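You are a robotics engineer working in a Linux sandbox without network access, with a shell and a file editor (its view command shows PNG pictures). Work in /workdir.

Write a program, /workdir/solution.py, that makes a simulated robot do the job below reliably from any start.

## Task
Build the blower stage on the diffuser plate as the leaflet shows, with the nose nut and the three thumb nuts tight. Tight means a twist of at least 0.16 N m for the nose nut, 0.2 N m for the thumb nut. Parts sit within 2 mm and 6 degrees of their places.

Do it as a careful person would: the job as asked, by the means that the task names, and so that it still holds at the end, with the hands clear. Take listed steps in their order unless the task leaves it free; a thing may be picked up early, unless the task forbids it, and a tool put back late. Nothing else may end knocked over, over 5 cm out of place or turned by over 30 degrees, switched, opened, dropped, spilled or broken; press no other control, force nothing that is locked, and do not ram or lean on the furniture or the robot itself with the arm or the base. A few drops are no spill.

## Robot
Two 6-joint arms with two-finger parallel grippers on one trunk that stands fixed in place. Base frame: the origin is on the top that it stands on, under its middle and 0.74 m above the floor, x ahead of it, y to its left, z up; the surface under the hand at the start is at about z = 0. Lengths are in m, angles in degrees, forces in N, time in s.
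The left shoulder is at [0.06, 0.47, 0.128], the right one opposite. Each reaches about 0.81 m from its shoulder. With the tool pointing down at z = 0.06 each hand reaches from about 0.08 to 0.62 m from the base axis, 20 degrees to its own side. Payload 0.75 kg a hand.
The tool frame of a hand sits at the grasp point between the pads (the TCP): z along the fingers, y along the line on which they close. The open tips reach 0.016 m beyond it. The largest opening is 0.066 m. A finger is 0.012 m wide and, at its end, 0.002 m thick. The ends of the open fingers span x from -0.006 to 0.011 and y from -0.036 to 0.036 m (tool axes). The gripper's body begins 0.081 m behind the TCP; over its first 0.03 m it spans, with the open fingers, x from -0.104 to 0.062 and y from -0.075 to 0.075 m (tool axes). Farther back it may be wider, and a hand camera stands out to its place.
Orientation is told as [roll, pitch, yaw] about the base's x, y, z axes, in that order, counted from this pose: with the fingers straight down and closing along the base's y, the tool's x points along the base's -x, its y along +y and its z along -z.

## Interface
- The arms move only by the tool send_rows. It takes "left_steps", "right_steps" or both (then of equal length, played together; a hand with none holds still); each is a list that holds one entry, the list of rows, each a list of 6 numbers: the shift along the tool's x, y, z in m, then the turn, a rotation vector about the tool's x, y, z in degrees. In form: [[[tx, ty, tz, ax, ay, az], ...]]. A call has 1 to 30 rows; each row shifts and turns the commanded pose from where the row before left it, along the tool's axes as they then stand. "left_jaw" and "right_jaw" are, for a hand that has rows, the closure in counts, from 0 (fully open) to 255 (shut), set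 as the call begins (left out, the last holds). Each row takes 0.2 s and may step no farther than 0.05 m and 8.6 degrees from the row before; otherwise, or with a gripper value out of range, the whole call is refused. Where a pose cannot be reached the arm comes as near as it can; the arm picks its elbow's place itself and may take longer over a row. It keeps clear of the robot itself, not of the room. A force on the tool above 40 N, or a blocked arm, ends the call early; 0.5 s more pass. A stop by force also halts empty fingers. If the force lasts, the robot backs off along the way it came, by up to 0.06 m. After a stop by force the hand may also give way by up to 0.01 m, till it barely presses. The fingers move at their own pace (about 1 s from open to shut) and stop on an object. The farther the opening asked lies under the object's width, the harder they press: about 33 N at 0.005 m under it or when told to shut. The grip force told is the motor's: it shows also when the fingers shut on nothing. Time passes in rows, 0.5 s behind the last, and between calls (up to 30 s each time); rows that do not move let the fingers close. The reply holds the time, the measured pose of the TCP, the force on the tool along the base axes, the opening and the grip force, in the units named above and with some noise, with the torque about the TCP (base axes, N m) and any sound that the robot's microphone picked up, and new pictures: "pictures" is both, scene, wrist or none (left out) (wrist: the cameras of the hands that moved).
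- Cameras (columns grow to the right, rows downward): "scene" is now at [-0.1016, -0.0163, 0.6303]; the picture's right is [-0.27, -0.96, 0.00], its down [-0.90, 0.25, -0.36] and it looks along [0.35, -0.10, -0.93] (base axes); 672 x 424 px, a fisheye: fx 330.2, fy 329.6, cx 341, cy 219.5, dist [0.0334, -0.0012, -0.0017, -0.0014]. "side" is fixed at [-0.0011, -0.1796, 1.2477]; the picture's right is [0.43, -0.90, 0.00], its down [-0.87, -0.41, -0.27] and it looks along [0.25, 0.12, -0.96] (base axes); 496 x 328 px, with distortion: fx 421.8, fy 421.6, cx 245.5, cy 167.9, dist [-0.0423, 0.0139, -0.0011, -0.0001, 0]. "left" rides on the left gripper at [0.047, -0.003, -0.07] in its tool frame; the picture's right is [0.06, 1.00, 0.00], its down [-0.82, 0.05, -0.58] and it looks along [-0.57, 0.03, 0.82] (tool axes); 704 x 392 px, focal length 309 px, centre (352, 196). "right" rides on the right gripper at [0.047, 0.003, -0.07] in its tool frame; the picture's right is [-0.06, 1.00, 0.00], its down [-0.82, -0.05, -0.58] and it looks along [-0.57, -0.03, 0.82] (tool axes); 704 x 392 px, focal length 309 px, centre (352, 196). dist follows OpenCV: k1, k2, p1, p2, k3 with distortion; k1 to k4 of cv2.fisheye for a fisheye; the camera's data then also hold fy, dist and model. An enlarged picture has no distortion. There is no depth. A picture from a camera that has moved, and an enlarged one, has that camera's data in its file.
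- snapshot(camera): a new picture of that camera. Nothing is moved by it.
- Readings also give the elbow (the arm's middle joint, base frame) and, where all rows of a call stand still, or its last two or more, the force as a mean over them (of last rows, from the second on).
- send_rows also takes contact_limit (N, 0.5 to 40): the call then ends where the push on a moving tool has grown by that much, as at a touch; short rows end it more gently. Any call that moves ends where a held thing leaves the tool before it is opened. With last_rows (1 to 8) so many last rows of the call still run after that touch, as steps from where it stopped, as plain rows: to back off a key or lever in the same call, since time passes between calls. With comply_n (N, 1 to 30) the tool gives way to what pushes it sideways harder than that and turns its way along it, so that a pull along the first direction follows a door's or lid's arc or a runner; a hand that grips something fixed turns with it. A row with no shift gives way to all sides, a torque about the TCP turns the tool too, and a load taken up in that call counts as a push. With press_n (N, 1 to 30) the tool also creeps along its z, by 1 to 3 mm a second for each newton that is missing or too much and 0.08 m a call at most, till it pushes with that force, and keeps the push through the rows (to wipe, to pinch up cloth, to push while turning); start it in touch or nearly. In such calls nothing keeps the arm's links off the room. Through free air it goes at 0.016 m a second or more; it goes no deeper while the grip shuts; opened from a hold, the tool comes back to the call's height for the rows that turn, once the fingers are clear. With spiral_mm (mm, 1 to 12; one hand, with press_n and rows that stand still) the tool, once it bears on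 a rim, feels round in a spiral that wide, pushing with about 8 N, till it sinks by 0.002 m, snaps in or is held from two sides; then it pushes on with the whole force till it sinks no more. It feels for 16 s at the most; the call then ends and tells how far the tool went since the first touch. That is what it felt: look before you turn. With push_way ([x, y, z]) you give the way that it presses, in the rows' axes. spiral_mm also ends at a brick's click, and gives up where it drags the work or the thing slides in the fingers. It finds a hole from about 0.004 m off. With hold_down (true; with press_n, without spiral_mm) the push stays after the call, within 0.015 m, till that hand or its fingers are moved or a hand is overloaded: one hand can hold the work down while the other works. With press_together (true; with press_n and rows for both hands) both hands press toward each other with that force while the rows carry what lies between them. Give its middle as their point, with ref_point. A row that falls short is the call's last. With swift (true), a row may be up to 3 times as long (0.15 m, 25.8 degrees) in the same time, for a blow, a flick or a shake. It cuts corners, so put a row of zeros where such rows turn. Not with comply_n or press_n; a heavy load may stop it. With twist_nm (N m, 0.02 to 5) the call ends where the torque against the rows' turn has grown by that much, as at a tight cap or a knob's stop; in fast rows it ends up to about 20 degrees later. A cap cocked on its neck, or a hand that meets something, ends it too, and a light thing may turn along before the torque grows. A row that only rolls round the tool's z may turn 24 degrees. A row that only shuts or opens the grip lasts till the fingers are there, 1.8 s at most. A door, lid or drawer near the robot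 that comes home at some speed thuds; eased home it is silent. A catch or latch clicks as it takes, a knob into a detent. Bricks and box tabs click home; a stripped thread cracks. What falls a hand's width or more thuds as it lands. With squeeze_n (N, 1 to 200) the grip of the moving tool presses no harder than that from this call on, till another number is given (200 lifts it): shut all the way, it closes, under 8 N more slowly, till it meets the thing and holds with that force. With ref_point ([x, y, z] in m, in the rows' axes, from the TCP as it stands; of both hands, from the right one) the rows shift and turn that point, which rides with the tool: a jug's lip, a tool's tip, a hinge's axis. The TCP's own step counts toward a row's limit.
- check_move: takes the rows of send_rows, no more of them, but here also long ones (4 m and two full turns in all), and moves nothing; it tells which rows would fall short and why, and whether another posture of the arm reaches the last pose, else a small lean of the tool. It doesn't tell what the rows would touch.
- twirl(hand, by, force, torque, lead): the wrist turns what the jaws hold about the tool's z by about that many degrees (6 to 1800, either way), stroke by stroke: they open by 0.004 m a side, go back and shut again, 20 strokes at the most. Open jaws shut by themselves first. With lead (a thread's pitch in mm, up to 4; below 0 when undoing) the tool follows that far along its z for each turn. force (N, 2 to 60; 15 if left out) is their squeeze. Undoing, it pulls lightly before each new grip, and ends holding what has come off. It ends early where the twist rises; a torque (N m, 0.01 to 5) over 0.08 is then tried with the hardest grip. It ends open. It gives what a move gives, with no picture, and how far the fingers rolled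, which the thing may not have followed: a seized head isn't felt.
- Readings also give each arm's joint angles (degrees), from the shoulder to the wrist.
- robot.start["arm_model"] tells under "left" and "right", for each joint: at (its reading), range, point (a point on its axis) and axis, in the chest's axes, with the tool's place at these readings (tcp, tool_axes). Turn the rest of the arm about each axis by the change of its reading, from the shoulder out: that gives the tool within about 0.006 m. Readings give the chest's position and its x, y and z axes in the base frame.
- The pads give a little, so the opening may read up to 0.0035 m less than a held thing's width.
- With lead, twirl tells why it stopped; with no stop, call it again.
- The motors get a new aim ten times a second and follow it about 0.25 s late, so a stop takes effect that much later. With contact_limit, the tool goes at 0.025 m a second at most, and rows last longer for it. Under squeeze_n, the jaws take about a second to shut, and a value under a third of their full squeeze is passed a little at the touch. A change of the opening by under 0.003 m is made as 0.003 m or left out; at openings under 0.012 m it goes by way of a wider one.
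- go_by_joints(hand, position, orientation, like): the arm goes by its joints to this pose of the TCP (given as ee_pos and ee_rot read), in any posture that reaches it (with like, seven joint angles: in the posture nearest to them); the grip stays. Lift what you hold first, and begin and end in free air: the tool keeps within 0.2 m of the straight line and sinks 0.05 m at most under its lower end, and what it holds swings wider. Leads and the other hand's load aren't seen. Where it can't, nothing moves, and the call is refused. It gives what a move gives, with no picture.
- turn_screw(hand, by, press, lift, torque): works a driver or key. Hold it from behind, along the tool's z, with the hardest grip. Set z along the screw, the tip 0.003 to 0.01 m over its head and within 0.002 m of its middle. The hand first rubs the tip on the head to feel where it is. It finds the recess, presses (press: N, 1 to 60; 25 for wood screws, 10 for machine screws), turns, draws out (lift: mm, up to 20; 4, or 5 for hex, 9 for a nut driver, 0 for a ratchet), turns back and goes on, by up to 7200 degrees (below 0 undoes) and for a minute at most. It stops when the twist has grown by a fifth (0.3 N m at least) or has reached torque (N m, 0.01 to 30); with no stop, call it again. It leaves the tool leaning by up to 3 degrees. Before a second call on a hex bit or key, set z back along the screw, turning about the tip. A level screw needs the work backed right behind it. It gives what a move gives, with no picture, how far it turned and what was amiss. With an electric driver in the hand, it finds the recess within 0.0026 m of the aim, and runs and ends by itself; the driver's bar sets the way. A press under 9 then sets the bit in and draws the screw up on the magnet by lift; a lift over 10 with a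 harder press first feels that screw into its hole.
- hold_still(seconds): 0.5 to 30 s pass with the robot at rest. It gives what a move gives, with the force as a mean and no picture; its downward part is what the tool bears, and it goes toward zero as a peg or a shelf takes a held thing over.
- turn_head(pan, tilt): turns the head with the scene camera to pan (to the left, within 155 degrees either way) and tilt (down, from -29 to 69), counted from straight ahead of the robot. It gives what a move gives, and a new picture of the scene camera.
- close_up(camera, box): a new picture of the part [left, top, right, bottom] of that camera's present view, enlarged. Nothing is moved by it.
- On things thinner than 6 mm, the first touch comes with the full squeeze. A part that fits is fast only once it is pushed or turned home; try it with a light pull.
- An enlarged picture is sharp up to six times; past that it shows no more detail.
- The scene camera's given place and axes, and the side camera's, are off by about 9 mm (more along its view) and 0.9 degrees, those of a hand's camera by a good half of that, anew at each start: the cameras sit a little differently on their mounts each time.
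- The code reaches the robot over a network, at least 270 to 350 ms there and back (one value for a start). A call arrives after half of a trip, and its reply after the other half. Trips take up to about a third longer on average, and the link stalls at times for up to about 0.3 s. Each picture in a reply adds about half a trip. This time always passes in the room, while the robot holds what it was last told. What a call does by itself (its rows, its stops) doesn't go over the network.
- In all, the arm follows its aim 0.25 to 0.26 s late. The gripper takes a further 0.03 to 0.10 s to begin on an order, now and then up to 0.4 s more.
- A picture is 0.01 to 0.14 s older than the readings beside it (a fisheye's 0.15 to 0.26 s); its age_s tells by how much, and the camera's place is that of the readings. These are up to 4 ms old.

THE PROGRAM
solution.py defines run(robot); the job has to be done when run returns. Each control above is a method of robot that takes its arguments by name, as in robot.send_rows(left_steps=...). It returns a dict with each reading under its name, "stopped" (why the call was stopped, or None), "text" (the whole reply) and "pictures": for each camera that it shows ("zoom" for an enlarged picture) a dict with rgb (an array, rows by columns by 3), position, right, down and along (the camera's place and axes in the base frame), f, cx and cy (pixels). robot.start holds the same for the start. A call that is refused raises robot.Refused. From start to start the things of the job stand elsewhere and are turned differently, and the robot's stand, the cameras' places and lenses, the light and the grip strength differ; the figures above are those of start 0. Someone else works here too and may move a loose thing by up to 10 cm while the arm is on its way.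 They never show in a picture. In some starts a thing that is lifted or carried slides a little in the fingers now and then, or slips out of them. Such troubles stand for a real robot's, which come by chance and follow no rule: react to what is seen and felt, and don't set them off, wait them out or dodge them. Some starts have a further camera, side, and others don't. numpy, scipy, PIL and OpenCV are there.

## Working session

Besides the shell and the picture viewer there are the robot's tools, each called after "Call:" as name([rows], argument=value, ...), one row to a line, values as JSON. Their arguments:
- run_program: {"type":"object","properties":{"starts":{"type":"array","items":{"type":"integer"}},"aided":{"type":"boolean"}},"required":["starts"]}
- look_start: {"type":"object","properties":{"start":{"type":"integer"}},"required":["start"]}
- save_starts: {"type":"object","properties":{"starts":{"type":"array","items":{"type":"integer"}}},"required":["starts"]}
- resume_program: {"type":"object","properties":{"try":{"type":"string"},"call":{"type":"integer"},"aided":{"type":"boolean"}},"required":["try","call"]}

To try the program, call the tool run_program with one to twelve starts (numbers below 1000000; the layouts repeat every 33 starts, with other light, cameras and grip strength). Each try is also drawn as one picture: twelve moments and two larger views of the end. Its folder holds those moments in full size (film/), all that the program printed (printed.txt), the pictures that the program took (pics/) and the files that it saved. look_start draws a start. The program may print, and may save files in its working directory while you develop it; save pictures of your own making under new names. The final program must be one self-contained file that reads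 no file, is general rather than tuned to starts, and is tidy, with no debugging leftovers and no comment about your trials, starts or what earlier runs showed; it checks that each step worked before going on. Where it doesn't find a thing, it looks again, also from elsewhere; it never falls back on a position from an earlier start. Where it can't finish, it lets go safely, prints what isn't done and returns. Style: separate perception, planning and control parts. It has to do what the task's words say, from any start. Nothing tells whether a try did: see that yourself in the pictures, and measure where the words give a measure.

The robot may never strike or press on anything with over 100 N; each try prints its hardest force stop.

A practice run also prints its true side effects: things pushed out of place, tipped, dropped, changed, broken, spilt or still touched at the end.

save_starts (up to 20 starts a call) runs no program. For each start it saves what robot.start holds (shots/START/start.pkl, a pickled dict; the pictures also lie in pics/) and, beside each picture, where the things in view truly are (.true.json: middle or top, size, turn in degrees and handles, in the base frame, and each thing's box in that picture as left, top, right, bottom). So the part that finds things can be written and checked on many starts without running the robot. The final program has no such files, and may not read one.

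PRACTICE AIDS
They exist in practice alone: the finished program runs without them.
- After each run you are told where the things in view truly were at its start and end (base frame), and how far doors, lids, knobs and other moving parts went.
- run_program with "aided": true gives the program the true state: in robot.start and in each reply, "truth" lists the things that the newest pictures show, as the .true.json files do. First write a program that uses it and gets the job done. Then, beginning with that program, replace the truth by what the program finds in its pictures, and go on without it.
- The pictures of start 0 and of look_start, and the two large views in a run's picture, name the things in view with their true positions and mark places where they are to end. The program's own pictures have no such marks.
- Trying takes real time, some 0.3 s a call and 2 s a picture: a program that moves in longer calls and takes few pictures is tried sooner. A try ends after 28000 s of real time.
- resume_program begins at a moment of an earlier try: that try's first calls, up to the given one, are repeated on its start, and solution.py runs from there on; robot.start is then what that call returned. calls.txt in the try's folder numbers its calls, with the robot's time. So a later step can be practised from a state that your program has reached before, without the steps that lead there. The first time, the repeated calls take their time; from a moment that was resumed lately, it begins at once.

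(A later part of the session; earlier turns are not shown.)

```bash
cd /workdir && cat src/a_base.py src/b_parts.py
```

```text
"""Builds the blower stage on the diffuser plate."""
import math

import cv2
import numpy as np
from scipy.ndimage import gaussian_filter1d
from scipy.optimize import least_squares
from scipy.spatial import ConvexHull
from scipy.spatial.transform import Rotation

MM = 1e-3
DEG = math.pi / 180
UP = np.array([0.0, 0.0, 1.0])


class Trouble(Exception):
    """A step did not work."""


# ======================================================================================
# Geometry. Poses are 4 x 4 matrices; lengths are in m and angles in radians.
# ======================================================================================

def rot(vector):
    return cv2.Rodrigues(np.asarray(vector, float))[0]


def rotvec(matrix):
    return Rotation.from_matrix(matrix).as_rotvec()


def rot_x(angle):
    c, s = math.cos(angle), math.sin(angle)
    return np.array([[1, 0, 0], [0, c, -s], [0, s, c]])


def rot_y(angle):
    c, s = math.cos(angle), math.sin(angle)
    return np.array([[c, 0, s], [0, 1, 0], [-s, 0, c]])


def rot_z(angle):
    c, s = math.cos(angle), math.sin(angle)
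    return np.array([[c, -s, 0], [s, c, 0], [0, 0, 1]])


def pose(rotation=None, position=(0, 0, 0)):
    matrix = np.eye(4)
    if rotation is not None:
        matrix[:3, :3] = rotation
    matrix[:3, 3] = position
    return matrix


def inverse(frame):
    return pose(frame[:3, :3].T, -frame[:3, :3].T @ frame[:3, 3])


def transform(frame, points):
    return np.asarray(points, float) @ frame[:3, :3].T + frame[:3, 3]


def nudged(frame, step):
    """The frame after a shift step[:3] and a turn step[3:], both in its own axes."""
    return frame @ pose(rot(step[3:]), step[:3])


def step_between(first, second):
    """The step that nudges the first frame into the second."""
    change = inverse(first) @ second
    return np.r_[change[:3, 3], rotvec(change[:3, :3])]


def shifted(frame, shift):
    return pose(frame[:3, :3], frame[:3, 3] + shift)


def raised(frame, height):
    return shifted(frame, UP * height)


def heading(angle):
    return np.array([math.cos(angle), math.sin(angle), 0.0])


def yaw_of(frame):
    return math.atan2(frame[1, 0], frame[0, 0])


def tilt_of(frame):
    return math.acos(np.clip(frame[2, 2], -1, 1))


def wrap(angle, period=2 * math.pi):
    return (angle + period / 2) % period - period / 2


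def unit(vectors):
    return vectors / np.maximum(np.linalg.norm(vectors, axis=-1, keepdims=True), 1e-12)


def circle(radius, height, count):
    angles = np.arange(count) * 2 * math.pi / count
    return np.c_[radius * np.cos(angles), radius * np.sin(angles), np.full(count, height)]


FINGERS_DOWN = np.diag([-1.0, 1.0, -1.0])


def tool_down(position, yaw, lean=0.0):
    """A tool pose with the fingers down, leant about their closing line."""
    return pose(rot_z(yaw) @ FINGERS_DOWN @ rot_y(lean), position)


def border(corners, spacing, margin=1.2 * MM):
    """Points along a closed polygon, and the way that it runs at each."""
    return joined([line(a, b, spacing, margin) for a, b in zip(corners, np.roll(corners, -1, 0))])


def line(first, second, spacing, margin):
    length = np.linalg.norm(second - first)
    margin = min(margin, length / 3)
    steps = np.linspace(margin, length - margin, max(2, round(length / spacing)))
    return first + unit(second - first) * steps[:, None], np.tile(unit(second - first), (len(steps), 1))


def ring(radius, height, count):
    """Points along a level circle, anticlockwise, and the way that it runs at each."""
    points = circle(radius, height, count)
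    return points, unit(np.cross(UP, points))


def joined(lines):
    return tuple(np.vstack(column) for column in zip(*lines))


def wedge(length, thin, thick, height=0.0):
    """The corners of a wedge, anticlockwise; its thick end points along x."""
    return np.array([[length / 2, -thick / 2, height], [length / 2, thick / 2, height],
                     [-length / 2, thin / 2, height], [-length / 2, -thin / 2, height]])


# ======================================================================================
# The things. The plate's frame is the world: its origin is on the bench under the shaft,
# and its x points to a stud. A part's origin is the middle of its underside.
# ======================================================================================

class Turned:
    """A part that is round about its z. Its profile is given as (radius, height) in mm."""

    CELL = 0.1 * MM

    def __init__(self, profile, rims=None):
        self.profile = np.array(profile, float) * MM
        self.radius, self.height = self.profile.max(0)
        rims = self.profile if rims is None else self.profile[rims]
        self.lines = [ring(r, z, int(np.clip(r / (0.3 * MM), 24, 96))) for r, z in rims]
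        self.hull = np.vstack([circle(r, z, 20) for r, z in self.profile])
        self.hull = self.hull[ConvexHull(self.hull).vertices]
        section = np.zeros((round(self.height / self.CELL) + 5, round(self.radius / self.CELL) + 3), np.uint8)
        cv2.fillPoly(section, [np.round((self.profile / self.CELL + [0, 2]) * 16).astype(np.int32)], 1, shift=4)
        self.section = cv2.erode(section, np.ones((3, 3), np.uint8))

    def edges(self, eye):
        """The rims and the outline that are seen from a point: their points and their ways."""
        lines = list(self.lines)
        distance, bearing = math.hypot(eye[0], eye[1]), math.atan2(eye[1], eye[0])
        for (r0, z0), (r1, z1) in zip(self.profile, self.profile[1:]):
            if z1 - z0 > 1.9 * MM:
                cosine = (r0 + (r1 - r0) * (eye[2] - z0) / (z1 - z0)) / max(distance, MM)
                for side in (-1, 1) if abs(cosine) < 1 else ():
                    way = heading(bearing + side * math.acos(cosine))
                    lines.append(line(way * r0 + UP * z0, way * r1 + UP * z1, 1.5 * MM, 0.8 * MM))
        points, ways = joined(lines)
        rays = points[:, None] + unit(eye - points)[:, None] * np.geomspace(0.4 * MM, 80 * MM, 30)[:, None]
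        rows = np.clip(rays[..., 2] / self.CELL + 2.5, 0, self.section.shape[0] - 1).astype(int)
        columns = np.clip(np.hypot(rays[..., 0], rays[..., 1]) / self.CELL + 0.5,
                          0, self.section.shape[1] - 1).astype(int)
        seen = ~self.section[rows, columns].any(1)
        return points[seen], ways[seen]


def sleeve(bore, radius, height):
    return Turned([(bore, 1), (bore + 1, 0), (radius - 1, 0), (radius, 1), (radius, height - 1),
                   (radius - 1, height), (bore + 1, height), (bore, height - 1)], [0, 2, 3, 4, 5, 6, 7])


class Shroud(Turned):
    """A disc with a neck, and three lugs for the studs."""

    def __init__(self):
        super().__init__([(40, 0), (80, 0), (80, 5.9), (38, 5.9), (27, 18), (27, 45), (26, 46), (24.2, 46),
                          (24, 18)], [2, 5, 7])
        top = 5.9 * MM
        points, ways = self.lines[0]
        between = abs(wrap(np.arctan2(points[:, 1], points[:, 0]), 120 * DEG)) > 13 * DEG
        self.lines[0] = points[between], ways[between]
        points, ways = ring(12.1 * MM, top, 24)
        outer = points[:, 0] > 4 * MM
        lug = joined([ring(3.2 * MM, top, 12), (points[outer], ways[outer])]
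                     + [line(np.array([3.8, 11.5 * side, 5.9]) * MM, np.array([-14, 15.5 * side, 5.9]) * MM,
                             2.5 * MM, 2 * MM) for side in (-1, 1)])
        for stud in STUDS:
            seat = pose(rot_z(math.atan2(stud[1], stud[0])), stud)
            self.lines.append((transform(seat, lug[0]), lug[1] @ seat[:3, :3].T))
            self.hull = np.vstack([self.hull, transform(seat, circle(12.1 * MM, top, 10))])
        self.radius = STUD_CIRCLE + 12.1 * MM


class Vane:
    """A wedge with chamfered top and bottom edges."""

    def __init__(self):
        self.radius, self.height = 20 * MM, 21 * MM
        inner, outer = np.array([36, 2.2, 9.8]) * MM, np.array([38, 4, 12]) * MM
        rings = [wedge(*inner), wedge(*outer, MM), wedge(*outer, 20 * MM), wedge(*inner, 21 * MM)]
        self.lines = joined([border(corners, 1.8 * MM) for corners in rings]
                            + [line(a, b, 1.8 * MM, 1.2 * MM) for a, b in zip(rings[1], rings[2])])
        self.hull = np.vstack(rings)
        self.faces = ConvexHull(self.hull).equations

    def edges(self, eye):
        points, ways = self.lines
        ahead = points + unit(eye - points) * 0.5 * MM
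        seen = (ahead @ self.faces[:, :3].T + self.faces[:, 3]).max(1) > 0
        return points[seen], ways[seen]


class Kind:
    """A kind of part: its shape, its colour, and its width and the fingertips' height where it is held."""

    def __init__(self, name, count, shape, colour, width, tips):
        self.name, self.count, self.shape, self.colour = name, count, shape, colour
        self.width, self.tips = width * MM, tips * MM


PLATE_TOP = 50 * MM
PLATE_RADIUS = 106 * MM
BORE_RADIUS, BORE_FLOOR = 42.85 * MM, 32 * MM
FLANGE_TOP, SHAFT_TOP, STUD_TOP = 35.5 * MM, 102.4 * MM, 89.5 * MM
POCKET_CORNERS = wedge(38.8 * MM, 4.72 * MM, 12.89 * MM)
POCKET_DEPTH = 6 * MM
POCKETS = [pose(rot_z((55.05 + 40 * k) * DEG), 60.4 * MM * heading((40 * k - 2.3) * DEG) + UP * PLATE_TOP)
           for k in range(9)]
STUD_CIRCLE = 94.05 * MM
STUDS = [STUD_CIRCLE * heading(120 * DEG * k) for k in range(3)]

VANE = Kind("diffuser vane", 9, Vane(), "brass", 38, 10)
COLLAR = Kind("shaft collar", 1, sleeve(4.33, 11, 10), "grey", 22, 3)
SEAL = Kind("labyrinth seal", 1, sleeve(12.33, 20.5, 12), "orange", 41, 4)
IMPELLER = Kind("impeller", 1, Turned([(4.3, 0), (40, 0), (40, 4), (20, 8), (10, 22), (9, 32), (9, 45), (8, 46),
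                                       (4.3, 46)], [2, 6, 7, 8]), "grey", 18, 36)
NOSE_NUT = Kind("nose nut", 1, Turned([(4.2, 1), (5.2, 0), (10, 0), (11, 1), (11, 12), (10, 16.2), (7.4, 20.4),
                                       (4.3, 23.9), (0, 26), (0, 13), (4.2, 13)], [0, 1, 2, 3, 4]), "red", 22, 3)
SPACER = Kind("spacer sleeve", 3, sleeve(3.35, 8, 16), "grey", 16, 5)
SHROUD = Kind("inlet shroud", 1, Shroud(), "blue", 54, 28)
THUMB_NUT = Kind("thumb nut", 3, Turned([(3.3, 0), (8, 0), (8, 4), (13, 4), (13, 13), (12, 14), (4.35, 14),
                                         (3.3, 13)], [1, 3, 4, 5, 6, 7]), "grey", 26, 5.5)
KINDS = [VANE, COLLAR, SEAL, IMPELLER, NOSE_NUT, SPACER, SHROUD, THUMB_NUT]

# The gripper, in the tool frame. A finger's y counts outward from its tip's inner face.
FULL_OPENING = 66 * MM
TIPS = np.array([3.8, 0, 15.5]) * MM
FINGER_BLADE = np.array([[x, y, z] for z, xs, ys in ((16, (-1.5, 9.8), (0, 2.2)), (-42, (-18, 21), (3.5, 22)))
                         for x in xs for y in ys]) * MM
FINGER_ROOT = np.array([[x, y, z] for x in (-20, 22) for y in (4, 58) for z in (-39, -60)]) * MM


def fingers(tool, opening):
    """The convex pieces of the two fingers."""
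    return [transform(tool, (piece + [0, opening / 2, 0]) * [1, side, 1])
            for piece in (FINGER_BLADE, FINGER_ROOT) for side in (-1, 1)]
```

```bash
cd /workdir && cat src/c_kin.py src/d_see.py
```

```text
# ======================================================================================
# Kinematics: the arms as they are read, and as the hand cameras show them to be.
# ======================================================================================

UPPER_ARM = np.array([0.05955, 0.0, 0.3])
FOREARM = 0.3
HAND = 0.1998
ELBOW_CRANK = math.atan2(UPPER_ARM[0], UPPER_ARM[2])
JOINT_LOW = np.radians([-175, -100, 14, -170, -100, -172])
JOINT_HIGH = np.radians([175, 68, 170, 170, 122, 172])


def arm_frames(joints):
    """The elbow, the wrist and the tool pose, seen from the shoulder."""
    axes = rot_z(joints[0]) @ rot_y(joints[1])
    elbow = axes @ UPPER_ARM
    axes = axes @ rot_y(joints[2])
    wrist = elbow + axes[:, 2] * FOREARM
    axes = axes @ rot_z(joints[3]) @ rot_y(joints[4]) @ rot_z(joints[5])
    return elbow, wrist, pose(axes, wrist + axes[:, 2] * HAND)


def forward(joints):
    return arm_frames(joints)[2]


def shoulder_and_elbow(reach, height):
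    """The two joint angles that bring the wrist to this reach and height, or None."""
    upper = np.linalg.norm(UPPER_ARM)
    cosine = (reach ** 2 + height ** 2 - upper ** 2 - FOREARM ** 2) / (2 * upper * FOREARM)
    if abs(cosine) > 1:
        return None
    bend = math.acos(cosine)
    inner = math.atan2(FOREARM * math.sin(bend), upper + FOREARM * math.cos(bend))
    return math.atan2(reach, height) - inner - ELBOW_CRANK, bend + ELBOW_CRANK


def backward(tool):
    """The joints for a tool pose seen from the shoulder, or None."""
    wrist = tool[:3, 3] - tool[:3, 2] * HAND
    pair = shoulder_and_elbow(math.hypot(wrist[0], wrist[1]), wrist[2])
    if pair is None:
        return None
    waist = math.atan2(wrist[1], wrist[0])
    rest = (rot_z(waist) @ rot_y(sum(pair))).T @ tool[:3, :3]
    return np.array([waist, *pair, math.atan2(rest[1, 2], rest[0, 2]),
                     math.acos(np.clip(rest[2, 2], -1, 1)), math.atan2(rest[2, 1], -rest[2, 0])])


def blend(first, second, share):
    """Joints between two postures, such that the wrist keeps its level and the tool its lean."""
    joints = first + (second - first) * share
    wrist_a, wrist_b = arm_frames(first)[1], arm_frames(second)[1]
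    ends = np.array([[math.hypot(w[0], w[1]), w[2]] for w in (wrist_a, wrist_b)])
    pair = shoulder_and_elbow(*(ends[0] + (ends[1] - ends[0]) * share))
    if pair is not None:
        joints[4] += joints[1] + joints[2] - sum(pair)
        joints[1:3] = pair
    return joints


def camera_mount(side):
    """Where a hand's camera is meant to sit in the tool frame."""
    sign = 1 if side == "right" else -1
    along = unit(np.array([-0.574, -0.035 * sign, 0.818]))
    right = unit(np.array([-0.060 * sign, 0.998, 0.001 * sign]))
    down = unit(np.cross(along, right))
    return pose(np.c_[np.cross(down, along), down, along], [0.0473, 0.0028 * sign, -0.0702])


class ArmModel:
    """Maps an arm's joint readings to true poses in the plate's frame.

    The unknowns are the joints' offsets, their sag, the shoulder's pose and the camera's seat.
    They are fitted to the camera poses that pictures of the plate give.
    """

    SPREAD = np.r_[np.radians([1.5, 1.5, 1.5, 4, 4, 4]), np.radians([0.3, 0.3, 0.3]),
                   [0.015] * 3, np.radians([0.7, 0.7, 1.5]), [0.004] * 3, np.radians([0.5] * 3)]
    FLOOR = np.r_[[0.15 * MM] * 3, [0.04 * DEG] * 3]

    def __init__(self, side, shoulder):
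        self.rough_base, self.rough_mount = shoulder, camera_mount(side)
        self.sightings = []
        self._adopt(np.zeros(len(self.SPREAD)))

    def _adopt(self, unknowns):
        self.unknowns = unknowns
        values = unknowns * self.SPREAD
        self.offsets, self.sag = values[:6], values[6:9]
        self.base = nudged(self.rough_base, values[9:15])
        self.mount = nudged(self.rough_mount, values[15:21])

    def _error(self, joints):
        upper, fore = math.sin(joints[1] + ELBOW_CRANK), math.sin(joints[1] + joints[2])
        hand = math.sin(joints[1] + joints[2] + joints[4])
        return self.offsets + np.array([0, self.sag[0] * (upper + 0.6 * fore), self.sag[1] * fore,
                                        0, self.sag[2] * hand, 0])

    def tool(self, joints):
        return self.base @ forward(joints + self._error(joints))

    def camera(self, joints):
        return self.tool(joints) @ self.mount

    def links(self, joints):
        """The true places of the shoulder, the elbow and the wrist."""
        elbow, wrist, _ = arm_frames(joints + self._error(joints))
        return transform(self.base, [np.zeros(3), elbow, wrist])

    def joints(self, tool):
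        """The readings at which the tool truly has this pose, or None if it is out of reach."""
        true = backward(inverse(self.base) @ tool)
        if true is None:
            return None
        joints = true - self._error(true - self._error(true))
        return joints if np.all((joints > JOINT_LOW) & (joints < JOINT_HIGH)) else None

    def learn(self, joints, camera, covariance):
        """Takes in one camera pose, seen at these joint readings, and fits the unknowns anew."""
        weight = np.linalg.cholesky(np.linalg.inv(covariance + np.diag(self.FLOOR ** 2))).T
        self.sightings.append((joints, camera, weight))

        def misfit(unknowns):
            self._adopt(unknowns)
            return np.concatenate([unknowns] + [w @ step_between(seen, self.camera(q))
                                                for q, seen, w in self.sightings])

        self._adopt(least_squares(misfit, self.unknowns, loss="soft_l1", f_scale=3, max_nfev=8).x)


# ======================================================================================
# Perception: pictures, and models laid over their edges.
# ======================================================================================

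class View:
    """A picture together with the pose of its camera."""

    def __init__(self, picture, camera):
        self.rgb = np.ascontiguousarray(picture["rgb"], np.float32)
        self.camera = camera
        self.focal = np.array([picture["f"], picture.get("fy", picture["f"])])
        self.centre = np.array([picture["cx"], picture["cy"]]) - 0.5
        self.fisheye = picture["dist"] if picture.get("model") == "fisheye" else None
        self.size = np.array(self.rgb.shape[1::-1])
        self.tones = 16 * np.sqrt(self.rgb)
        self._tensors = {}

    @property
    def eye(self):
        return self.camera[:3, 3]

    def project(self, points):
        local = (np.asarray(points, float) - self.eye) @ self.camera[:3, :3]
        if self.fisheye is None:
            flat = local[..., :2] / np.maximum(local[..., 2:], 1e-3)
        else:
            angle = np.arctan2(np.linalg.norm(local[..., :2], axis=-1), local[..., 2])
            bent = angle * (1 + sum(k * angle ** (2 * i + 2) for i, k in enumerate(self.fisheye)))
            flat = unit(local[..., :2]) * bent[..., None]
        return flat * self.focal + self.centre

    def ground(self, pixels, height):
        """Where the rays of these pixels meet a level plane. Not for a fisheye."""
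        flat = (np.asarray(pixels, float) - self.centre) / self.focal
        rays = np.concatenate([flat, np.ones_like(flat[..., :1])], -1) @ self.camera[:3, :3].T
        return self.eye + rays * (height - self.eye[2]) / np.minimum(rays[..., 2:], -1e-3)

    def shows(self, pixels, margin=2):
        return np.all((pixels >= margin) & (pixels <= self.size - 1 - margin), axis=-1)

    def sample(self, image, pixels):
        pixels = pixels.astype(np.float32)
        return cv2.remap(image, pixels[..., 0], pixels[..., 1], cv2.INTER_LINEAR)

    def pixels_per_mm(self, point):
        local = (point - self.eye) @ self.camera[:3, :3]
        return self.focal[0] * MM / max(local[2], 0.02)

    def contrast(self, blur):
        """The products xx, xy and yy of the picture's slopes, summed over its colours."""
        blur = round(blur * 2) / 2
        if blur not in self._tensors:
            smooth = cv2.GaussianBlur(self.tones, (0, 0), blur)
            x, y = cv2.Sobel(smooth, -1, 1, 0) * blur / 8, cv2.Sobel(smooth, -1, 0, 1) * blur / 8
            self._tensors[blur] = np.dstack([(x * x).sum(2), (x * y).sum(2), (y * y).sum(2)])
        return self._tensors[blur]

    def covered(self, bodies, margin):
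        """A mask of the pixels that these convex clouds of points hide."""
        mask = np.zeros(self.rgb.shape[:2], np.uint8)
        for body in bodies:
            pixels = np.clip(self.project(body), -2e4, 2e4).astype(np.int32)
            hull = cv2.convexHull(pixels)
            cv2.fillConvexPoly(mask, hull, 1)
            cv2.polylines(mask, [hull], True, 1, max(1, int(2 * margin)))
        return mask


def told_camera(picture):
    """A camera's pose in the base frame, as the robot tells it."""
    u, _, v = np.linalg.svd(np.c_[picture["right"], picture["down"], picture["along"]])
    return pose(u @ v, picture["position"])


def plate_outline():
    """The edges of the plate's bright top, which lies to the right of the way that each runs."""
    rim, ways = ring(PLATE_RADIUS, PLATE_TOP, 150)
    return joined([border(transform(pocket, POCKET_CORNERS), 2.5 * MM) for pocket in POCKETS]
                  + [ring(BORE_RADIUS, PLATE_TOP, 80), (rim, -ways)])


def profiles(view, image, points, ways, reach, hidden):
    """Cuts through the image across model edges, from their left to their right as seen from above.

    Gives the pixels of the points, the cuts' directions, the steps along them, the image's slope
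    at each step, and which cuts are in free view.
    """
    pixels = view.project(points)
    along = unit(view.project(points + ways * 0.1 * MM) - pixels)
    across = np.c_[-along[:, 1], along[:, 0]]
    steps = np.arange(-reach - 3, reach + 3.1, 0.5)
    cuts = pixels[:, None] + across[:, None] * steps[None, :, None]
    values = sum(view.sample(image, cuts + along[:, None] * side) for side in (-1, 0, 1)) / 3
    free = view.shows(cuts[:, 0]) & view.shows(cuts[:, -1])
    if hidden is not None:
        free &= view.sample(hidden, pixels[None])[0] == 0
    return pixels, across, steps, 2 * gaussian_filter1d(values, 1.6, axis=1, order=1), free


def peaks_of(strength, steps, reach):
    middle = strength[:, 1:-1]
    peaks = (middle >= strength[:, :-2]) & (middle > strength[:, 2:]) & (abs(steps[1:-1]) <= reach)
    return np.pad(peaks, ((0, 0), (1, 1)))


def peak_place(strength, steps, index):
    index = np.clip(index, 1, len(steps) - 2)
    before, top, after = (strength[np.arange(len(index)), index + k] for k in (-1, 0, 1))
    return steps[index] + 0.25 * np.clip((before - after) / np.minimum(before - 2 * top + after, -1e-6), -1, 1)


def solve_edges(misfit, unknowns, spread, scale):
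    """Robust Gauss-Newton steps under a prior about zero. Gives the unknowns and their covariance."""
    prior = np.diag(1 / spread ** 2)
    for _ in range(3):
        errors = misfit(unknowns)
        slopes = np.stack([(misfit(unknowns + step) - errors) / 1e-5 for step in np.eye(len(spread)) * 1e-5], 1)
        weights = 1 / (1 + (errors / scale) ** 2) ** 2 / (2.5 * scale) ** 2
        covariance = np.linalg.inv(slopes.T @ (slopes * weights[:, None]) + prior)
        unknowns = unknowns - covariance @ (slopes.T @ (weights * errors) + prior @ unknowns)
    return unknowns, covariance


def fit_camera(view, doubt, blockers=()):
    """Corrects a view's camera pose by the plate's edges, which may lie up to doubt pixels off.

    Gives the covariance of the pose, or None if the plate is not made out.
    """
    points, ways = plate_outline()
    grey = view.rgb.mean(2)
    hidden = view.covered(blockers, 3)
    start, unknowns = view.camera, np.zeros(7)
    spread = np.r_[[20 * MM] * 3, [3 * DEG] * 3, 0.5]
    for reach in [r for r in (16, 11, 7, 4.5) if r <= doubt] + [3, 2, 2]:
        pixels, across, steps, slope, free = profiles(view, grey, points, ways, reach, hidden)
        peaks = peaks_of(slope, steps, reach) & (slope > np.maximum(4, 0.4 * slope.max(1))[:, None])
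        found = free & peaks.any(1)
        if found.sum() < 60:
            view.camera = start
            return None
        last = len(steps) - 1 - np.argmax(peaks[:, ::-1], 1)
        edges = pixels + across * peak_place(slope, steps, last)[:, None]

        def misfit(values):
            view.camera = nudged(start, values[:6])
            return ((view.project(points[found]) - edges[found]) * across[found]).sum(1) - values[6]

        unknowns, covariance = solve_edges(misfit, unknowns, spread, max(0.35, reach / 4))
        errors = misfit(unknowns)
    if (abs(errors) < 0.6).sum() < max(60, 0.45 * free.sum()):
        view.camera = start
        return None
    return covariance[:6, :6]


def search_plate(view, middle, half_width, turn):
    """Looks for the pattern of pockets near a point, and turned up to an angle. Gives the plate's pose."""
    count = round(half_width / MM) + 100
    offsets = np.arange(-count, count + 1) * MM
    grid = np.stack(np.broadcast_arrays(middle[0] + offsets[None], middle[1] + offsets[:, None], PLATE_TOP), -1)
    pixels = view.project(grid)
    valid = view.shows(pixels).astype(np.float32)
    bright = np.clip((view.sample(view.rgb.mean(2), pixels) - 110) / 50, -1, 1) * valid
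    bright -= valid * cv2.blur(bright, (25, 25)) / np.maximum(cv2.blur(valid, (25, 25)), 0.1)
    best = None
    for yaw in np.arange(-turn, turn + 1e-6, 2 * DEG):
        pattern = np.ones((201, 201), np.float32)
        for pocket in POCKETS:
            outline = transform(pose(rot_z(yaw)) @ pocket, POCKET_CORNERS)[:, :2] / MM + 100
            cv2.fillPoly(pattern, [np.round(outline * 16).astype(np.int32)], -1, shift=4)
        cv2.circle(pattern, (100, 100), round(BORE_RADIUS / MM), -1, -1)
        scores = cv2.matchTemplate(bright, pattern - cv2.blur(pattern, (25, 25)), cv2.TM_CCORR)
        _, score, _, (column, row) = cv2.minMaxLoc(scores)
        if best is None or score > best[0]:
            best = score, pose(rot_z(yaw), grid[row + 100, column + 100] * [1, 1, 0])
    return best[1]


def free_edges(view, shape, frame, hidden):
    """The edges of a shape that the view should show: their points and ways, in the shape's frame."""
    points, ways = shape.edges(transform(inverse(frame), view.eye))
    pixels = view.project(transform(frame, points))
    free = view.shows(pixels, 5)
    if hidden is not None:
        free &= view.sample(hidden, pixels[None])[0] == 0
    return points[free], ways[free]


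def slide_over(view, shape, frame, axes, span, hidden):
    """Slides a shape along two axes to where its edges lie best on the picture's. Gives a score and the pose."""
    points, ways = free_edges(view, shape, frame, hidden)
    if len(points) < 25:
        return 0.0, frame
    points, ways = transform(frame, points), ways @ frame[:3, :3].T
    pixels = view.project(points)
    along = unit(view.project(points + ways * 0.1 * MM) - pixels)
    scale = view.pixels_per_mm(frame[:3, 3])
    step = max(0.35 * MM, 1.2 * MM / scale, span / 14)
    shifts = np.stack(np.meshgrid(*[np.arange(-round(span / step), round(span / step) + 1) * step] * 2), -1)
    shifts = shifts.reshape(-1, 2)
    slopes = np.stack([(view.project(points + axis * MM) - pixels) / MM for axis in axes])
    tensor = view.sample(view.contrast(max(1.0, 0.45 * step / MM * scale)), pixels + np.tensordot(shifts, slopes, 1))
    x, y = along.T
    across = np.sqrt(np.maximum(tensor[..., 0] * y * y - 2 * tensor[..., 1] * x * y + tensor[..., 2] * x * x, 0))
    aside = np.sqrt(np.maximum(tensor[..., 0] + tensor[..., 2] - across ** 2, 0))
    clean = np.maximum(across - 1.5 * aside, 0)
    scores = (clean / (clean + 5)).mean(1)
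    return scores.max(), shifted(frame, shifts[scores.argmax()] @ np.array(axes))


class Fit:
    """A shape laid over a picture: its pose, the share of its edges that were found, and how sure the pose is."""

    def __init__(self, frame, share=0.0, sigma=None):
        self.frame, self.share = frame, share
        self.sigma = np.full(6, np.inf) if sigma is None else sigma


def fit_shape(view, shape, frame, pivot, spread, hidden, expected=None):
    """Draws a shape onto the picture's edges.

    It may shift along and turn about the pivot's axes; spread tells how far from the expected pose.
    """
    expected = frame if expected is None else expected
    arm = inverse(pivot) @ expected
    unknowns = step_between(pivot, frame @ inverse(arm))
    scale = view.pixels_per_mm(frame[:3, 3])
    tight = max(1.5, 0.22 * scale)
    for reach in (max(3.0, 0.9 * scale), max(2.5, 0.5 * scale), max(2.0, 0.35 * scale), tight):
        points, ways = free_edges(view, shape, frame, hidden)
        if len(points) < 25:
            return Fit(frame)
        pixels, across, steps, slope, free = profiles(view, view.tones, transform(frame, points),
                                                      ways @ frame[:3, :3].T, reach, None)
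        strength = np.linalg.norm(slope, axis=2)
        peaks = peaks_of(strength, steps, reach) & (strength > 3)
        found = free & peaks.any(1)
        if found.sum() < 15:
            return Fit(frame)
        best = np.argmax(peaks * np.sqrt(strength) * np.exp(-0.5 * (steps / (0.6 * reach)) ** 2), 1)
        edges = pixels + across * peak_place(strength, steps, best)[:, None]

        def misfit(values):
            seen = view.project(transform(nudged(pivot, values) @ arm, points[found]))
            return ((seen - edges[found]) * across[found]).sum(1)

        unknowns, covariance = solve_edges(misfit, unknowns, np.asarray(spread), reach / 3)
        frame = nudged(pivot, unknowns) @ arm
    share = (abs(misfit(unknowns)) < 0.5 * tight).sum() / len(points)
    return Fit(frame, share, np.sqrt(np.diag(covariance)))


def refit_resting(view, kind, frame, hidden, span=4 * MM, turn=0.0):
    """Fits a part that rests near a known pose, turned about the vertical by an angle at most."""
    middle = transform(frame, UP * kind.shape.height / 2)
    tries = []
    for angle in np.linspace(-turn, turn, 1 + 2 * math.ceil(turn / (60 * MM / kind.shape.radius * DEG))):
        turned = pose(rot_z(angle), middle) @ pose(None, -middle) @ frame
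        tries.append(slide_over(view, kind.shape, turned, np.eye(3)[:2], span, hidden))
    spread = [5 * MM, 5 * MM, 0.7 * MM, 0.3 * DEG, 0.3 * DEG, 10 * DEG]
    fits = [fit_shape(view, kind.shape, start, pose(None, start[:3, 3]), spread, hidden)
            for _, start in sorted(tries, key=lambda entry: -entry[0])[:2]]
    return max(fits, key=lambda fit: fit.share)


def fit_held(view, kind, tool, opening, expected):
    """Fits the part between the fingers. It may have slid along them, or swung about their closing line."""
    hidden = view.covered(fingers(tool, opening), 0.6 * view.pixels_per_mm(tool[:3, 3]))
    pivot = nudged(tool, np.r_[TIPS, 0, 0, 0])
    arm = inverse(pivot) @ expected
    spread = [4 * MM, 0.7 * MM, 4 * MM, 1.5 * DEG, 8 * DEG, 2 * DEG]
    tries = [slide_over(view, kind.shape, pivot @ pose(rot_y(swing * DEG)) @ arm, tool[:3, [0, 2]].T, 5 * MM, hidden)
             for swing in (0, -3, 3, -7, 7, -12, 12, -18, 18)]
    starts = [expected] + [start for _, start in sorted(tries, key=lambda entry: -entry[0])[:3]]
    return max((fit_shape(view, kind.shape, start, pivot, spread, hidden, expected) for start in starts),
               key=lambda fit: fit.share)
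```

```bash
cd /workdir && cat src/f_ctrl.py dev/devlib.py dev/cal0.py dev/xhelp.py dev/e5.py dev/e6.py dev/kept.py
```

```text
# ======================================================================================
# Control: one arm, moved by its joints and corrected by its readings.
# ======================================================================================

ROW_SHIFT, ROW_TURN = 0.045, 8.0 * DEG
RUN_UP = np.radians([0.5, 0.6, 0.6, 0.8, 0.8, 1.0])


def trail(joints, ways):
    """How far the soft joints stand from their command after moving these ways (-1, 0 or 1)."""
    wrist = arm_frames(joints)[1]
    reach, forearm = math.hypot(wrist[0], wrist[1]), math.sin(joints[1] + joints[2])
    sag = np.array([0, 2.7 * reach, 0.48 * forearm, 0, 0, 0])
    friction = np.array([0.15, 0.15 + 2.0 * reach, 0.7, 0.22, 0.22, 0.22])
    return np.radians(sag - ways * friction)


class Arm:
    """Moves one arm. Poses that go in and out are true poses in the plate's frame."""

    def __init__(self, robot, side, base):
        self.robot, self.side = robot, side
        start = robot.start
        self.shoulder = pose(None, np.add(start["chest position"], start["arm_model"][side]["point"][1]))
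        self.model = ArmModel(side, base @ self.shoulder)
        self.mounts = []
        self.aim = None
        self._note(start)

    def _note(self, reply):
        angles = Rotation.from_euler("xyz", reply[self.side + "_ee_rot"], degrees=True)
        told = pose(angles.as_matrix() @ FINGERS_DOWN, reply[self.side + "_ee_pos"])
        joints = backward(inverse(self.shoulder) @ told)
        if joints is None:
            signs = [-1, 1, 1, -1, 1, -1] if self.side == "left" else 1
            joints = np.radians(np.delete(reply[self.side + "_joint angles"], 2)) * signs
        self.joints, self.opening, self.reply = joints, reply[self.side + "_opening"], reply
        if self.side in reply.get("pictures", {}):
            seat = inverse(told) @ told_camera(reply["pictures"][self.side])
            self.mounts.append(step_between(self.model.rough_mount, seat))

    @property
    def tool(self):
        return self.model.tool(self.joints)

    def anchor(self, joints):
        """Sets the command to a known pose. Only in free air."""
        told = self.shoulder @ forward(joints)
        angles = Rotation.from_matrix(told[:3, :3] @ FINGERS_DOWN).as_euler("xyz", degrees=True)
        self._note(self.robot.go_by_joints(hand=self.side, position=told[:3, 3].tolist(),
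                                           orientation=angles.tolist()))
        self.aim = forward(joints)

    def command(self, commands, rest=2, **options):
        """Sends joint commands, one a row, and rows that stand still after them."""
        rows = []
        for joints in commands:
            goal = forward(joints)
            while True:
                step = step_between(self.aim, goal)
                pieces = math.ceil(max(np.linalg.norm(step[:3]) / ROW_SHIFT,
                                       np.linalg.norm(step[3:]) / ROW_TURN, 1))
                self.aim = nudged(self.aim, step / pieces)
                rows.append(np.r_[step[:3] / pieces, step[3:] / pieces / DEG].tolist())
                if pieces == 1:
                    break
        rows += [[0.0] * 6] * rest
        pictures = options.pop("pictures", None)
        while rows:
            chunk, rows = rows[:30], rows[30:]
            if pictures and not rows:
                options["pictures"] = pictures
            self._note(self.robot.send_rows(**{self.side + "_steps": [chunk]}, **options))
            if self.reply["stopped"]:
                raise Trouble(f"the {self.side} arm was stopped: {self.reply['stopped']}")

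    def follow(self, waypoints, pace=0.04, **options):
        """Goes through joint waypoints, at so many metres a row, leading the joints by their trail."""
        commands, here = [], self.joints
        lead = here - backward(self.aim)
        for there in waypoints:
            step = step_between(forward(here), forward(there))
            count = math.ceil(max(np.linalg.norm(step[:3]) / pace, abs(there - here).max() / (7 * DEG), 1))
            before = here
            for row in range(1, count + 1):
                joints = blend(here, there, row / count)
                moving = abs(joints - before) > 0.03 * DEG / count
                lead = np.where(moving, trail(joints, np.sign(joints - before)), lead)
                commands.append(joints - lead)
                before = joints
            here = there
        self.command(commands, **options)

    def reach(self, tool):
        joints = self.model.joints(tool)
        if joints is None:
            raise Trouble(f"a pose is out of the {self.side} arm's reach")
        return joints

    def close_in(self, goal, **options):
        """Comes to a near pose in ever shorter steps, each of which makes up for the last one's miss.

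        All joints keep moving one way, so that their friction stays on one side.
        """
        there = self.reach(goal)
        gap = there - self.joints
        ways = np.where(gap < 0, -1, 1)
        gap = ways * np.maximum(abs(gap), RUN_UP)
        miss = np.zeros(6)
        if np.any(abs(there - self.joints) < RUN_UP):
            start = there - gap
            behind = abs(there - self.joints) < RUN_UP
            self.command([np.where(behind, start - trail(start, -ways), backward(self.aim))], rest=1)
        left = 1.0
        for share in (0.45, 0.15, 0.0):
            steps = [there - gap * part for part in np.linspace(left, share, 3)[1:]]
            self.command([q - trail(q, ways) - miss for q in steps], rest=0, **({} if share else options))
            miss += 0.8 * (self.joints - steps[-1])
            left = share

    def shift_command(self, shift, step=1.5 * MM, **options):
        """Shifts the commanded pose along a straight line, whatever the tool does."""
        shift = self.model.base[:3, :3].T @ shift
        count = max(1, math.ceil(np.linalg.norm(shift) / step))
        commands = [backward(shifted(self.aim, shift * (row + 1) / count)) for row in range(count)]
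        if any(joints is None for joints in commands):
            raise Trouble(f"a pose is out of the {self.side} arm's reach")
        self.command(commands, **options)

    def jaws(self, opening, rest=1, **options):
        counts = round(255 * (1 - np.clip(opening / FULL_OPENING, 0, 1)))
        self.command([], rest=rest, **{self.side + "_jaw": counts}, **options)

    def view(self, box=None):
        """A picture of the hand's camera, or an enlarged part of it, and the joints that it was taken at."""
        if box is None:
            picture = self.robot.snapshot(camera=self.side)["pictures"][self.side]
        else:
            picture = self.robot.close_up(camera=self.side, box=[int(b) for b in box])["pictures"]["zoom"]
        return self.view_of(picture)

    def view_of(self, picture):
        seat = nudged(self.model.rough_mount, np.mean(self.mounts, 0))
        joints = backward(inverse(self.shoulder) @ told_camera(picture) @ inverse(seat))
        view = View(picture, self.model.camera(self.joints if joints is None else joints))
        view.joints = self.joints if joints is None else joints
        return view


import pickle
np.set_printoptions(precision=3, suppress=True, linewidth=200)
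class Log:
    def __init__(s, robot):
        s.r = robot; s.start = robot.start; s.Refused = robot.Refused; s.log = [('start', {}, s.strip(robot.start))]
    def strip(s, r):
        d = dict(r); d['pictures'] = {c: {k: v for k, v in p.items() if k != 'rgb'} for c, p in r.get('pictures', {}).items()}
        return d
    def __getattr__(s, name):
        def f(**k):
            r = getattr(s.r, name)(**k)
            s.log.append((name, k, s.strip(r)))
            return r
        return f
    def save(s): pickle.dump(s.log, open('log.pkl', 'wb'))
KEPT = []
def keep(tag, view, **more):
    KEPT.append(dict(tag=tag, rgb=view.rgb.astype(np.uint8), camera=view.camera, f=view.focal[0], fy=view.focal[1], cx=view.centre[0] + .5, cy=view.centre[1] + .5,
                     dist=view.fisheye, model=None if view.fisheye is None else 'fisheye', joints=getattr(view, 'joints', None), **more))
def save_kept(): pickle.dump(KEPT, open('kept.pkl', 'wb'))

CAL = {'right': {'unknowns': [0.43679152413986744, -0.08658933115612215, 0.07001796088708717, -0.7650183393552661, -0.718083364483792, -0.6211767632059119, 0.27555831578394113, 0.06145618106310687, -0.0173180577504493, -0.1279929353268253, -0.00042161912350607595, -0.07866688102245081, -0.3790156526239715, -0.23805789153653611, 0.43681426824460506, -0.44319964347122864, -0.6908153184898899, -0.24393686357693264, -0.5410917016552411, -0.6245185261635429, -0.47266413727226947], 'mount': [0.00024053498125125962, -0.0006534783120428331, 0.0004292869088195186, 0.0007959474500058561, -9.419309410841462e-05, -0.0006130037058552467], 'base': [[0.9999891057637003, 0.004667799686703405, 0.0, -0.31301121875667093], [-0.004667799686703405, 0.9999891057637003, 0.0, 0.0033128635676259463], [0.0, 0.0, 1.0, 0.0], [0.0, 0.0, 0.0, 1.0]]}, 'left': {'unknowns':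 [-0.030239972676816055, 0.003226347614062761, 0.06773394782005925, 0.3702787592411827, -0.1801758979114118, 0.44509927702441926, -0.24542113009468408, -0.13236847951150202, 0.2858508651947529, -0.17203116775690608, -0.3328316686683577, -0.02222437286626972, 0.3353913762965301, 0.13144753225907388, -0.03021838566212824, -0.3735985793367919, 0.5442126346648157, 0.2841610049281699, -0.5427927302971544, 0.08327204665498987, 0.1723911930157266], 'mount': [0.00016366666915755137, 0.0005905946731599647, -0.00040939810699791427, -0.0004964794220639547, -0.0006975577607301677, -0.000885813259533761], 'base': [[0.9999891057637003, 0.004667799686703405, 0.0, -0.31301121875667093], [-0.004667799686703405, 0.9999891057637003, 0.0, 0.0033128635676259463], [0.0, 0.0, 1.0, 0.0], [0.0, 0.0, 0.0, 1.0]]}}
def stored_arm(robot, h):
    c = CAL[h]; a = Arm(robot, h, np.array(c['base'])); a.model._adopt(np.array(c['unknowns'])); a.mounts = [np.array(c['mount'])] * 8
    return a
def run(robot):
    robot = Log(robot)
    try: main(robot)
    finally: robot.save(); save_kept()

def grasp_for(kind, frame, yaw):
    T = tool_down(np.zeros(3), yaw); return shifted(T, transform(frame, UP * kind.tips) - T[:3, :3] @ TIPS)
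def over(a, T, h, z=.16):
    up = raised(a.tool, max(0, z - a.tool[2, 3])); q = a.model.joints(up)
    top = raised(T, max(h, z - T[2, 3]))
    while a.model.joints(top) is None: top = raised(top, -.01)
    a.follow(([q] if q is not None else []) + [a.reach(top), a.reach(raised(T, h))], rest=1)
def err(a, T, tag=''):
    P = nudged(T, np.r_[TIPS, 0, 0, 0]); Q = nudged(a.tool, np.r_[TIPS, 0, 0, 0]); e = step_between(P, Q)
    return f'{tag} e={(e[:3] / MM).round(2)} {(e[3:] / DEG).round(2)}'
def zoom_on(a, kind, held):
    v = View(dict(rgb=np.zeros((2, 2, 3)), f=309.2, cx=352, cy=196), a.tool @ a.model.mount); u = v.project(transform(a.tool @ held, kind.shape.hull))
    lo, hi = u.min(0) - 22, u.max(0) + 22; hh = min(196, max((hi - lo)[1] / 2, (hi - lo)[0] / 2 * 392 / 704, 40)); w = hh * 704 / 392; c = np.clip((lo + hi) / 2, [w, hh], [704 - w, 392 - hh])
    return a.view([c[0] - w, c[1] - hh, c[0] + w, c[1] + hh])
def pick(a, kind, frame, yaw, turn=0.0, squeeze=None):
    G = grasp_for(kind, frame, yaw); over(a, G, kind.shape.height - kind.tips + .02); a.jaws(kind.width + .016, pictures='wrist')
    v = a.view_of(a.reply['pictures'][a.side]); f = refit_resting(v, kind, frame, v.covered(fingers(a.tool, a.opening), 3), turn=turn); keep('pre', v, kind=kind.name, frame=f.frame, tool=a.tool, opening=a.opening)
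    G = grasp_for(kind, f.frame, yaw + (wrap(yaw_of(f.frame) - yaw_of(frame)) if turn else 0)); a.close_in(G); print(err(a, G, 'pick'), round(f.share, 2), (f.frame[:3, 3] / MM).round(1))
    a.jaws(0); held = inverse(a.tool) @ f.frame; print(' open', a.opening, a.reply[a.side + '_grasp_force'], a.reply['clock'])
    return held
def measure(a, kind, held, tag='held'):
    v = zoom_on(a, kind, held); T = a.model.tool(v.joints); f = fit_held(v, kind, T, a.opening, T @ held); keep(tag, v, kind=kind.name, frame=f.frame, tool=T, opening=a.opening)
    new = inverse(T) @ f.frame; p = pose(None, TIPS); e = step_between(p, new @ inverse(held) @ p); print(' held', round(f.share, 2), (e[:3] / MM).round(2), (e[3:] / DEG).round(2), a.opening)
    return new

def looking_at(model, point, dist, yaw, lean, up=-0.3):
    """tool pose whose camera sees point at row offset 'up' (tan)."""
    T = tool_down(np.zeros(3), yaw, lean); C = T @ model.mount
    ray = C[:3, :3] @ unit(np.array([0, up, 1.0]))
    return shifted(T, point - ray * dist - C[:3, 3])
def run(robot):
    robot = Log(robot)
    try: main(robot)
    finally: robot.save(); save_kept()
def main(robot):
    for h, y in (('left', .5), ('right', -.5)):
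        r = robot.go_by_joints(hand=h, position=[0.25, y, 0.25], orientation=[0, 0, 0])
    pic = robot.turn_head(pan=0, tilt=62)['pictures']['scene']
    v = View(pic, told_camera(pic)); P = search_plate(v, [0.3, 0], 0.25, 18 * DEG); c = v.project(P[:3, 3] + UP * .05)
    pic = robot.close_up(camera='scene', box=[int(c[0] - 80), int(c[1] - 80), int(c[0] + 80), int(c[1] + 80)])['pictures']['zoom']
    v = View(pic, inverse(P) @ told_camera(pic)); cov = fit_camera(v, 16); keep('scene', v)
    base = v.camera @ inverse(told_camera(pic)); print(P[:3, 3], inverse(base)[:3, 3], rotvec(base[:3, :3]) / DEG, np.sqrt(np.diag(cov)) * 1000)
    base = pose(rot_z(yaw_of(base)), inverse(pose(rot_z(-yaw_of(base)), inverse(base)[:3, 3] * [1, 1, 0]))[:3, 3])
    things = {'right': [('vane', .163, -.071, .011), ('spacer', .158, -.174, .008), ('shroud', .397, -.417, .02), ('thumb', .363, -.151, .005), ('thumb', .235, -.463, .005)],
              'left': [('impeller', .505, .375, .023), ('seal', .381, .28, .006), ('nose', .317, .314, .012), ('collar', .102, .343, .005), ('vane', .257, .445, .011), ('vane', .086, .226, .011)]}
    for h, y in (('right', -.5), ('left', .5)):
        a = Arm(robot, h, base); a.anchor(backward(inverse(a.shoulder) @ tool_down([0.25, y, 0.25], 0))); park = a.joints
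        az = math.atan2(-a.model.base[1, 3], -a.model.base[0, 3])
        n = 0
        for yaw, lean, dist in [(0, 0, .25), (50, 0, .22), (110, 0, .22), (0, 20, .22), (-50, 0, .22), (-110, 0, .22), (-60, -20, .24), (0, -20, .22), (60, -20, .24), (30, 15, .2)]:
            T = looking_at(a.model, UP * .05, dist, az + yaw * DEG, lean * DEG); q = a.model.joints(T)
            if q is None or T[2, 3] < .13: print('skip', yaw, lean, T[:3, 3]); continue
            a.follow([q], pictures='wrist'); v = a.view_of(a.reply['pictures'][h]); c0 = v.camera
            if n < 3: v.camera = inverse(search_plate(v, [0, 0], 0.05, 10 * DEG)) @ v.camera
            cov = fit_camera(v, 16 if n < 3 else 7); n += 1
            e = step_between(c0, v.camera); print(h, yaw, lean, 'dq', (a.joints - q) / DEG, 'err', e[:3] / MM, e[3:] / DEG, cov is not None)
            keep('plate', v, side=h, cov=cov)
            if cov is not None: a.model.learn(v.joints, v.camera, cov)
        print(a.model.offsets / DEG, a.model.sag / DEG, (a.model.unknowns * a.model.SPREAD)[9:] / np.array(([MM] * 3 + [DEG] * 3) * 2))
        KEPT.append(dict(tag='model', side=h, unknowns=a.model.unknowns, rough=a.model.rough_base, base=base, mounts=a.mounts))
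        def shoot(name, p, views, size):
            az = math.atan2(p[1] - a.model.base[1, 3], p[0] - a.model.base[0, 3])
            for yaw, lean, dist in views:
                T = looking_at(a.model, p, dist, az + yaw * DEG, lean * DEG, -0.4); q = a.model.joints(T)
                hi = a.model.joints(raised(T, max(0, .16 - T[2, 3]))); 
                if q is None or hi is None or T[2, 3] < p[2] + .035: print('skip', name, yaw, lean, T[:3, 3]); continue
                up = a.model.joints(raised(a.tool, max(0, .16 - a.tool[2, 3])))
                a.follow(([up] if up is not None else []) + [hi, q], rest=3)
                v = View(dict(rgb=np.zeros((392, 704, 3)), f=309.2, cx=352, cy=196), a.model.camera(a.joints)); u = v.project(p)
                hh = max(33, 309 * size / dist); w = hh * 704 / 392
                u = np.clip(u, [w, hh], [704 - w, 392 - hh])
                keep(name, a.view([u[0] - w, u[1] - hh, u[0] + w, u[1] + hh]), side=h, at=p)
        V = [(0, 10, .17), (70, -15, .17), (-70, -15, .17), (0, -42, .19)]
        if h == 'right':
            shoot('stud', .093 * heading(-120 * DEG) + UP * .068, V, .035); shoot('shaft', UP * .07, [(0, 0, .2), (40, -15, .22), (-30, -35, .24)], .05)
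            for jaw in (0, 70, 130, 190, 255):
                if jaw == 0:
                    q = a.model.joints(tool_down([0.0, -0.06, .15], az)); a.follow([q])
                a.command([], rest=7, right_jaw=jaw, pictures='wrist'); keep('fingers', a.view_of(a.reply['pictures'][h]), side=h, opening=a.opening); print(jaw, a.opening)
                keep('tips', a.view([176, 60, 528, 256]), side=h, opening=a.opening)
            a.command([], rest=6, right_jaw=0)
        for name, x, yy, z in things[h]:
            shoot(name, np.array([x - .31, yy, z]), [(a_, b_, .26) for a_, b_, _ in V] if name == 'shroud' else V, .105 if name == 'shroud' else .055 if name == 'impeller' else .032)
        a.follow([a.model.joints(raised(a.tool, .08)) if a.model.joints(raised(a.tool, .08)) is not None else a.joints, park])

def main(robot):
    a = stored_arm(robot, 'right'); robot.go_by_joints(hand='left', position=[0.25, .5, 0.25], orientation=[0, 0, 0])
    a.anchor(backward(inverse(a.shoulder) @ tool_down([0.25, -.2, 0.22], 0)))
    F = pose(rot_z(149 * DEG), [-.1463, -.0711, 0]); held = pick(a, VANE, F, 59 * DEG, 5 * DEG)
    held = measure(a, VANE, held); a.follow([a.reach(raised(a.tool, .03))]); held = measure(a, VANE, held)
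    S = raised(POCKETS[6], -POCKET_DEPTH); over(a, S @ inverse(held), .03)
    for dx, dy, dyaw in [(0, 0, 0), (0, .8, 0), (0, -.8, 0), (0, 1.3, 0), (0, -1.3, 0), (1.2, 0, 0), (-1.2, 0, 0), (0, 0, 2.5), (0, 1.9, 0), (0, -1.9, 0), (0, 0, 0)]:
        held = measure(a, VANE, held); G = S @ pose(rot_z(dyaw * DEG), [dx * MM, dy * MM, 0]) @ inverse(held)
        a.close_in(raised(G, .008)); e0 = err(a, raised(G, .008))
        def rel(): e = step_between(S, a.tool @ held); return (e[:3] / MM).round(2), (e[5] / DEG).round(2)
        r0 = rel(); a.shift_command(-UP * .011, rest=1); r1 = rel(); a.shift_command(-UP * .005, rest=1)
        print((dx, dy, dyaw), 'before', *r0, 'after', *r1, 'more', *rel(), a.reply['right_wrist_force'])
        if (dx, dy, dyaw) == (0, 0, 0): measure(a, VANE, held, 'in')
        a.follow([a.reach(raised(a.tool, .012)), a.reach(raised(S @ inverse(held), .025))], pace=.01)
    a.close_in(raised(G, .008)); a.shift_command(-UP * .011, rest=1); a.jaws(.05); a.follow([a.reach(raised(a.tool, .03))], pace=.015, pictures='wrist')
    v = a.view_of(a.reply['pictures']['right']); f = refit_resting(v, VANE, S, v.covered(fingers(a.tool, a.opening), 3), span=2 * MM); keep('after', v, kind=VANE.name, frame=f.frame, tool=a.tool, opening=a.opening)
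    print('seat', f.share, step_between(S, f.frame) / ([MM] * 3 + [DEG] * 3))
import sys,glob,pickle
for f in sorted(glob.glob('/workdir/src/*.py')): exec(compile(open(f).read(),f,'exec'))
sys.path.insert(0,'/workdir'); from mont import montage
np.set_printoptions(precision=3, suppress=True, linewidth=200)
def kept(run): return pickle.load(open(glob.glob(f'/workdir/runs/{run}*/kept.pkl')[0] if '/' not in run else run+'/kept.pkl','rb'))
def viewof(k):
    v=View(k,k['camera'].copy()); v.joints=k.get('joints'); return v
def bgr(k): return np.ascontiguousarray((k['rgb'] if isinstance(k,dict) else k.rgb.astype(np.uint8))[:,:,::-1])
def dots(im,uv,col=(0,0,255),r=1.0):
    for u in np.asarray(uv).reshape(-1,2):
        if abs(u).max()<5000: cv2.circle(im,(int(u[0]*16),int(u[1]*16)),int(16*r),col,-1,cv2.LINE_AA,4)
    return im
def sheet(ims,cols,scale=1.0,out='/workdir/v/a.png'):
    h=max(i.shape[0] for i in ims); w=max(i.shape[1] for i in ims); rows=-(-len(ims)//cols)
    S=np.zeros((rows*h,cols*w,3),np.uint8)
    for n,i in enumerate(ims): S[n//cols*h:n//cols*h+i.shape[0],n%cols*w:n%cols*w+i.shape[1]]=i
    cv2.imwrite(out,cv2.resize(S,None,fx=scale,fy=scale,interpolation=cv2.INTER_AREA if scale<1 else cv2.INTER_CUBIC))
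def label(im,t): cv2.putText(im,str(t),(3,14),0,.5,(0,255,255),1,cv2.LINE_AA); return im
def overlay(v,kind,T,im=None,hidden=None,col=(0,0,255)):
    im=bgr(v) if im is None else im
    P,W=free_edges(v,kind.shape,T,hidden); return dots(im,v.project(transform(T,P)),col,.8)
KN={k.name:k for k in KINDS}
def runlog(run): return pickle.load(open(glob.glob(f'/workdir/runs/{run}*/log.pkl')[0],'rb'))
def told(r,h): return pose(Rotation.from_euler('xyz',r[h+'_ee_rot'],degrees=True).as_matrix()@FINGERS_DOWN,np.array(r[h+'_ee_pos'])-[0.06,.47 if h=='left' else -.47,.128])
def replay(run,h):
    aim=None; out=[]
    for i,(n,k,r) in enumerate(runlog(run)):
        if n=='go_by_joints' and k['hand']==h: aim=told({h+'_ee_pos':k['position'],h+'_ee_rot':k['orientation']},h)
        if n=='send_rows' and h+'_steps' in k:
            for row in k[h+'_steps'][0]: aim=nudged(aim,np.r_[row[:3],np.radians(row[3:])])
            out.append((i,r['clock'],len(k[h+'_steps'][0]),backward(aim),backward(told(r,h)),r))
    return out
```

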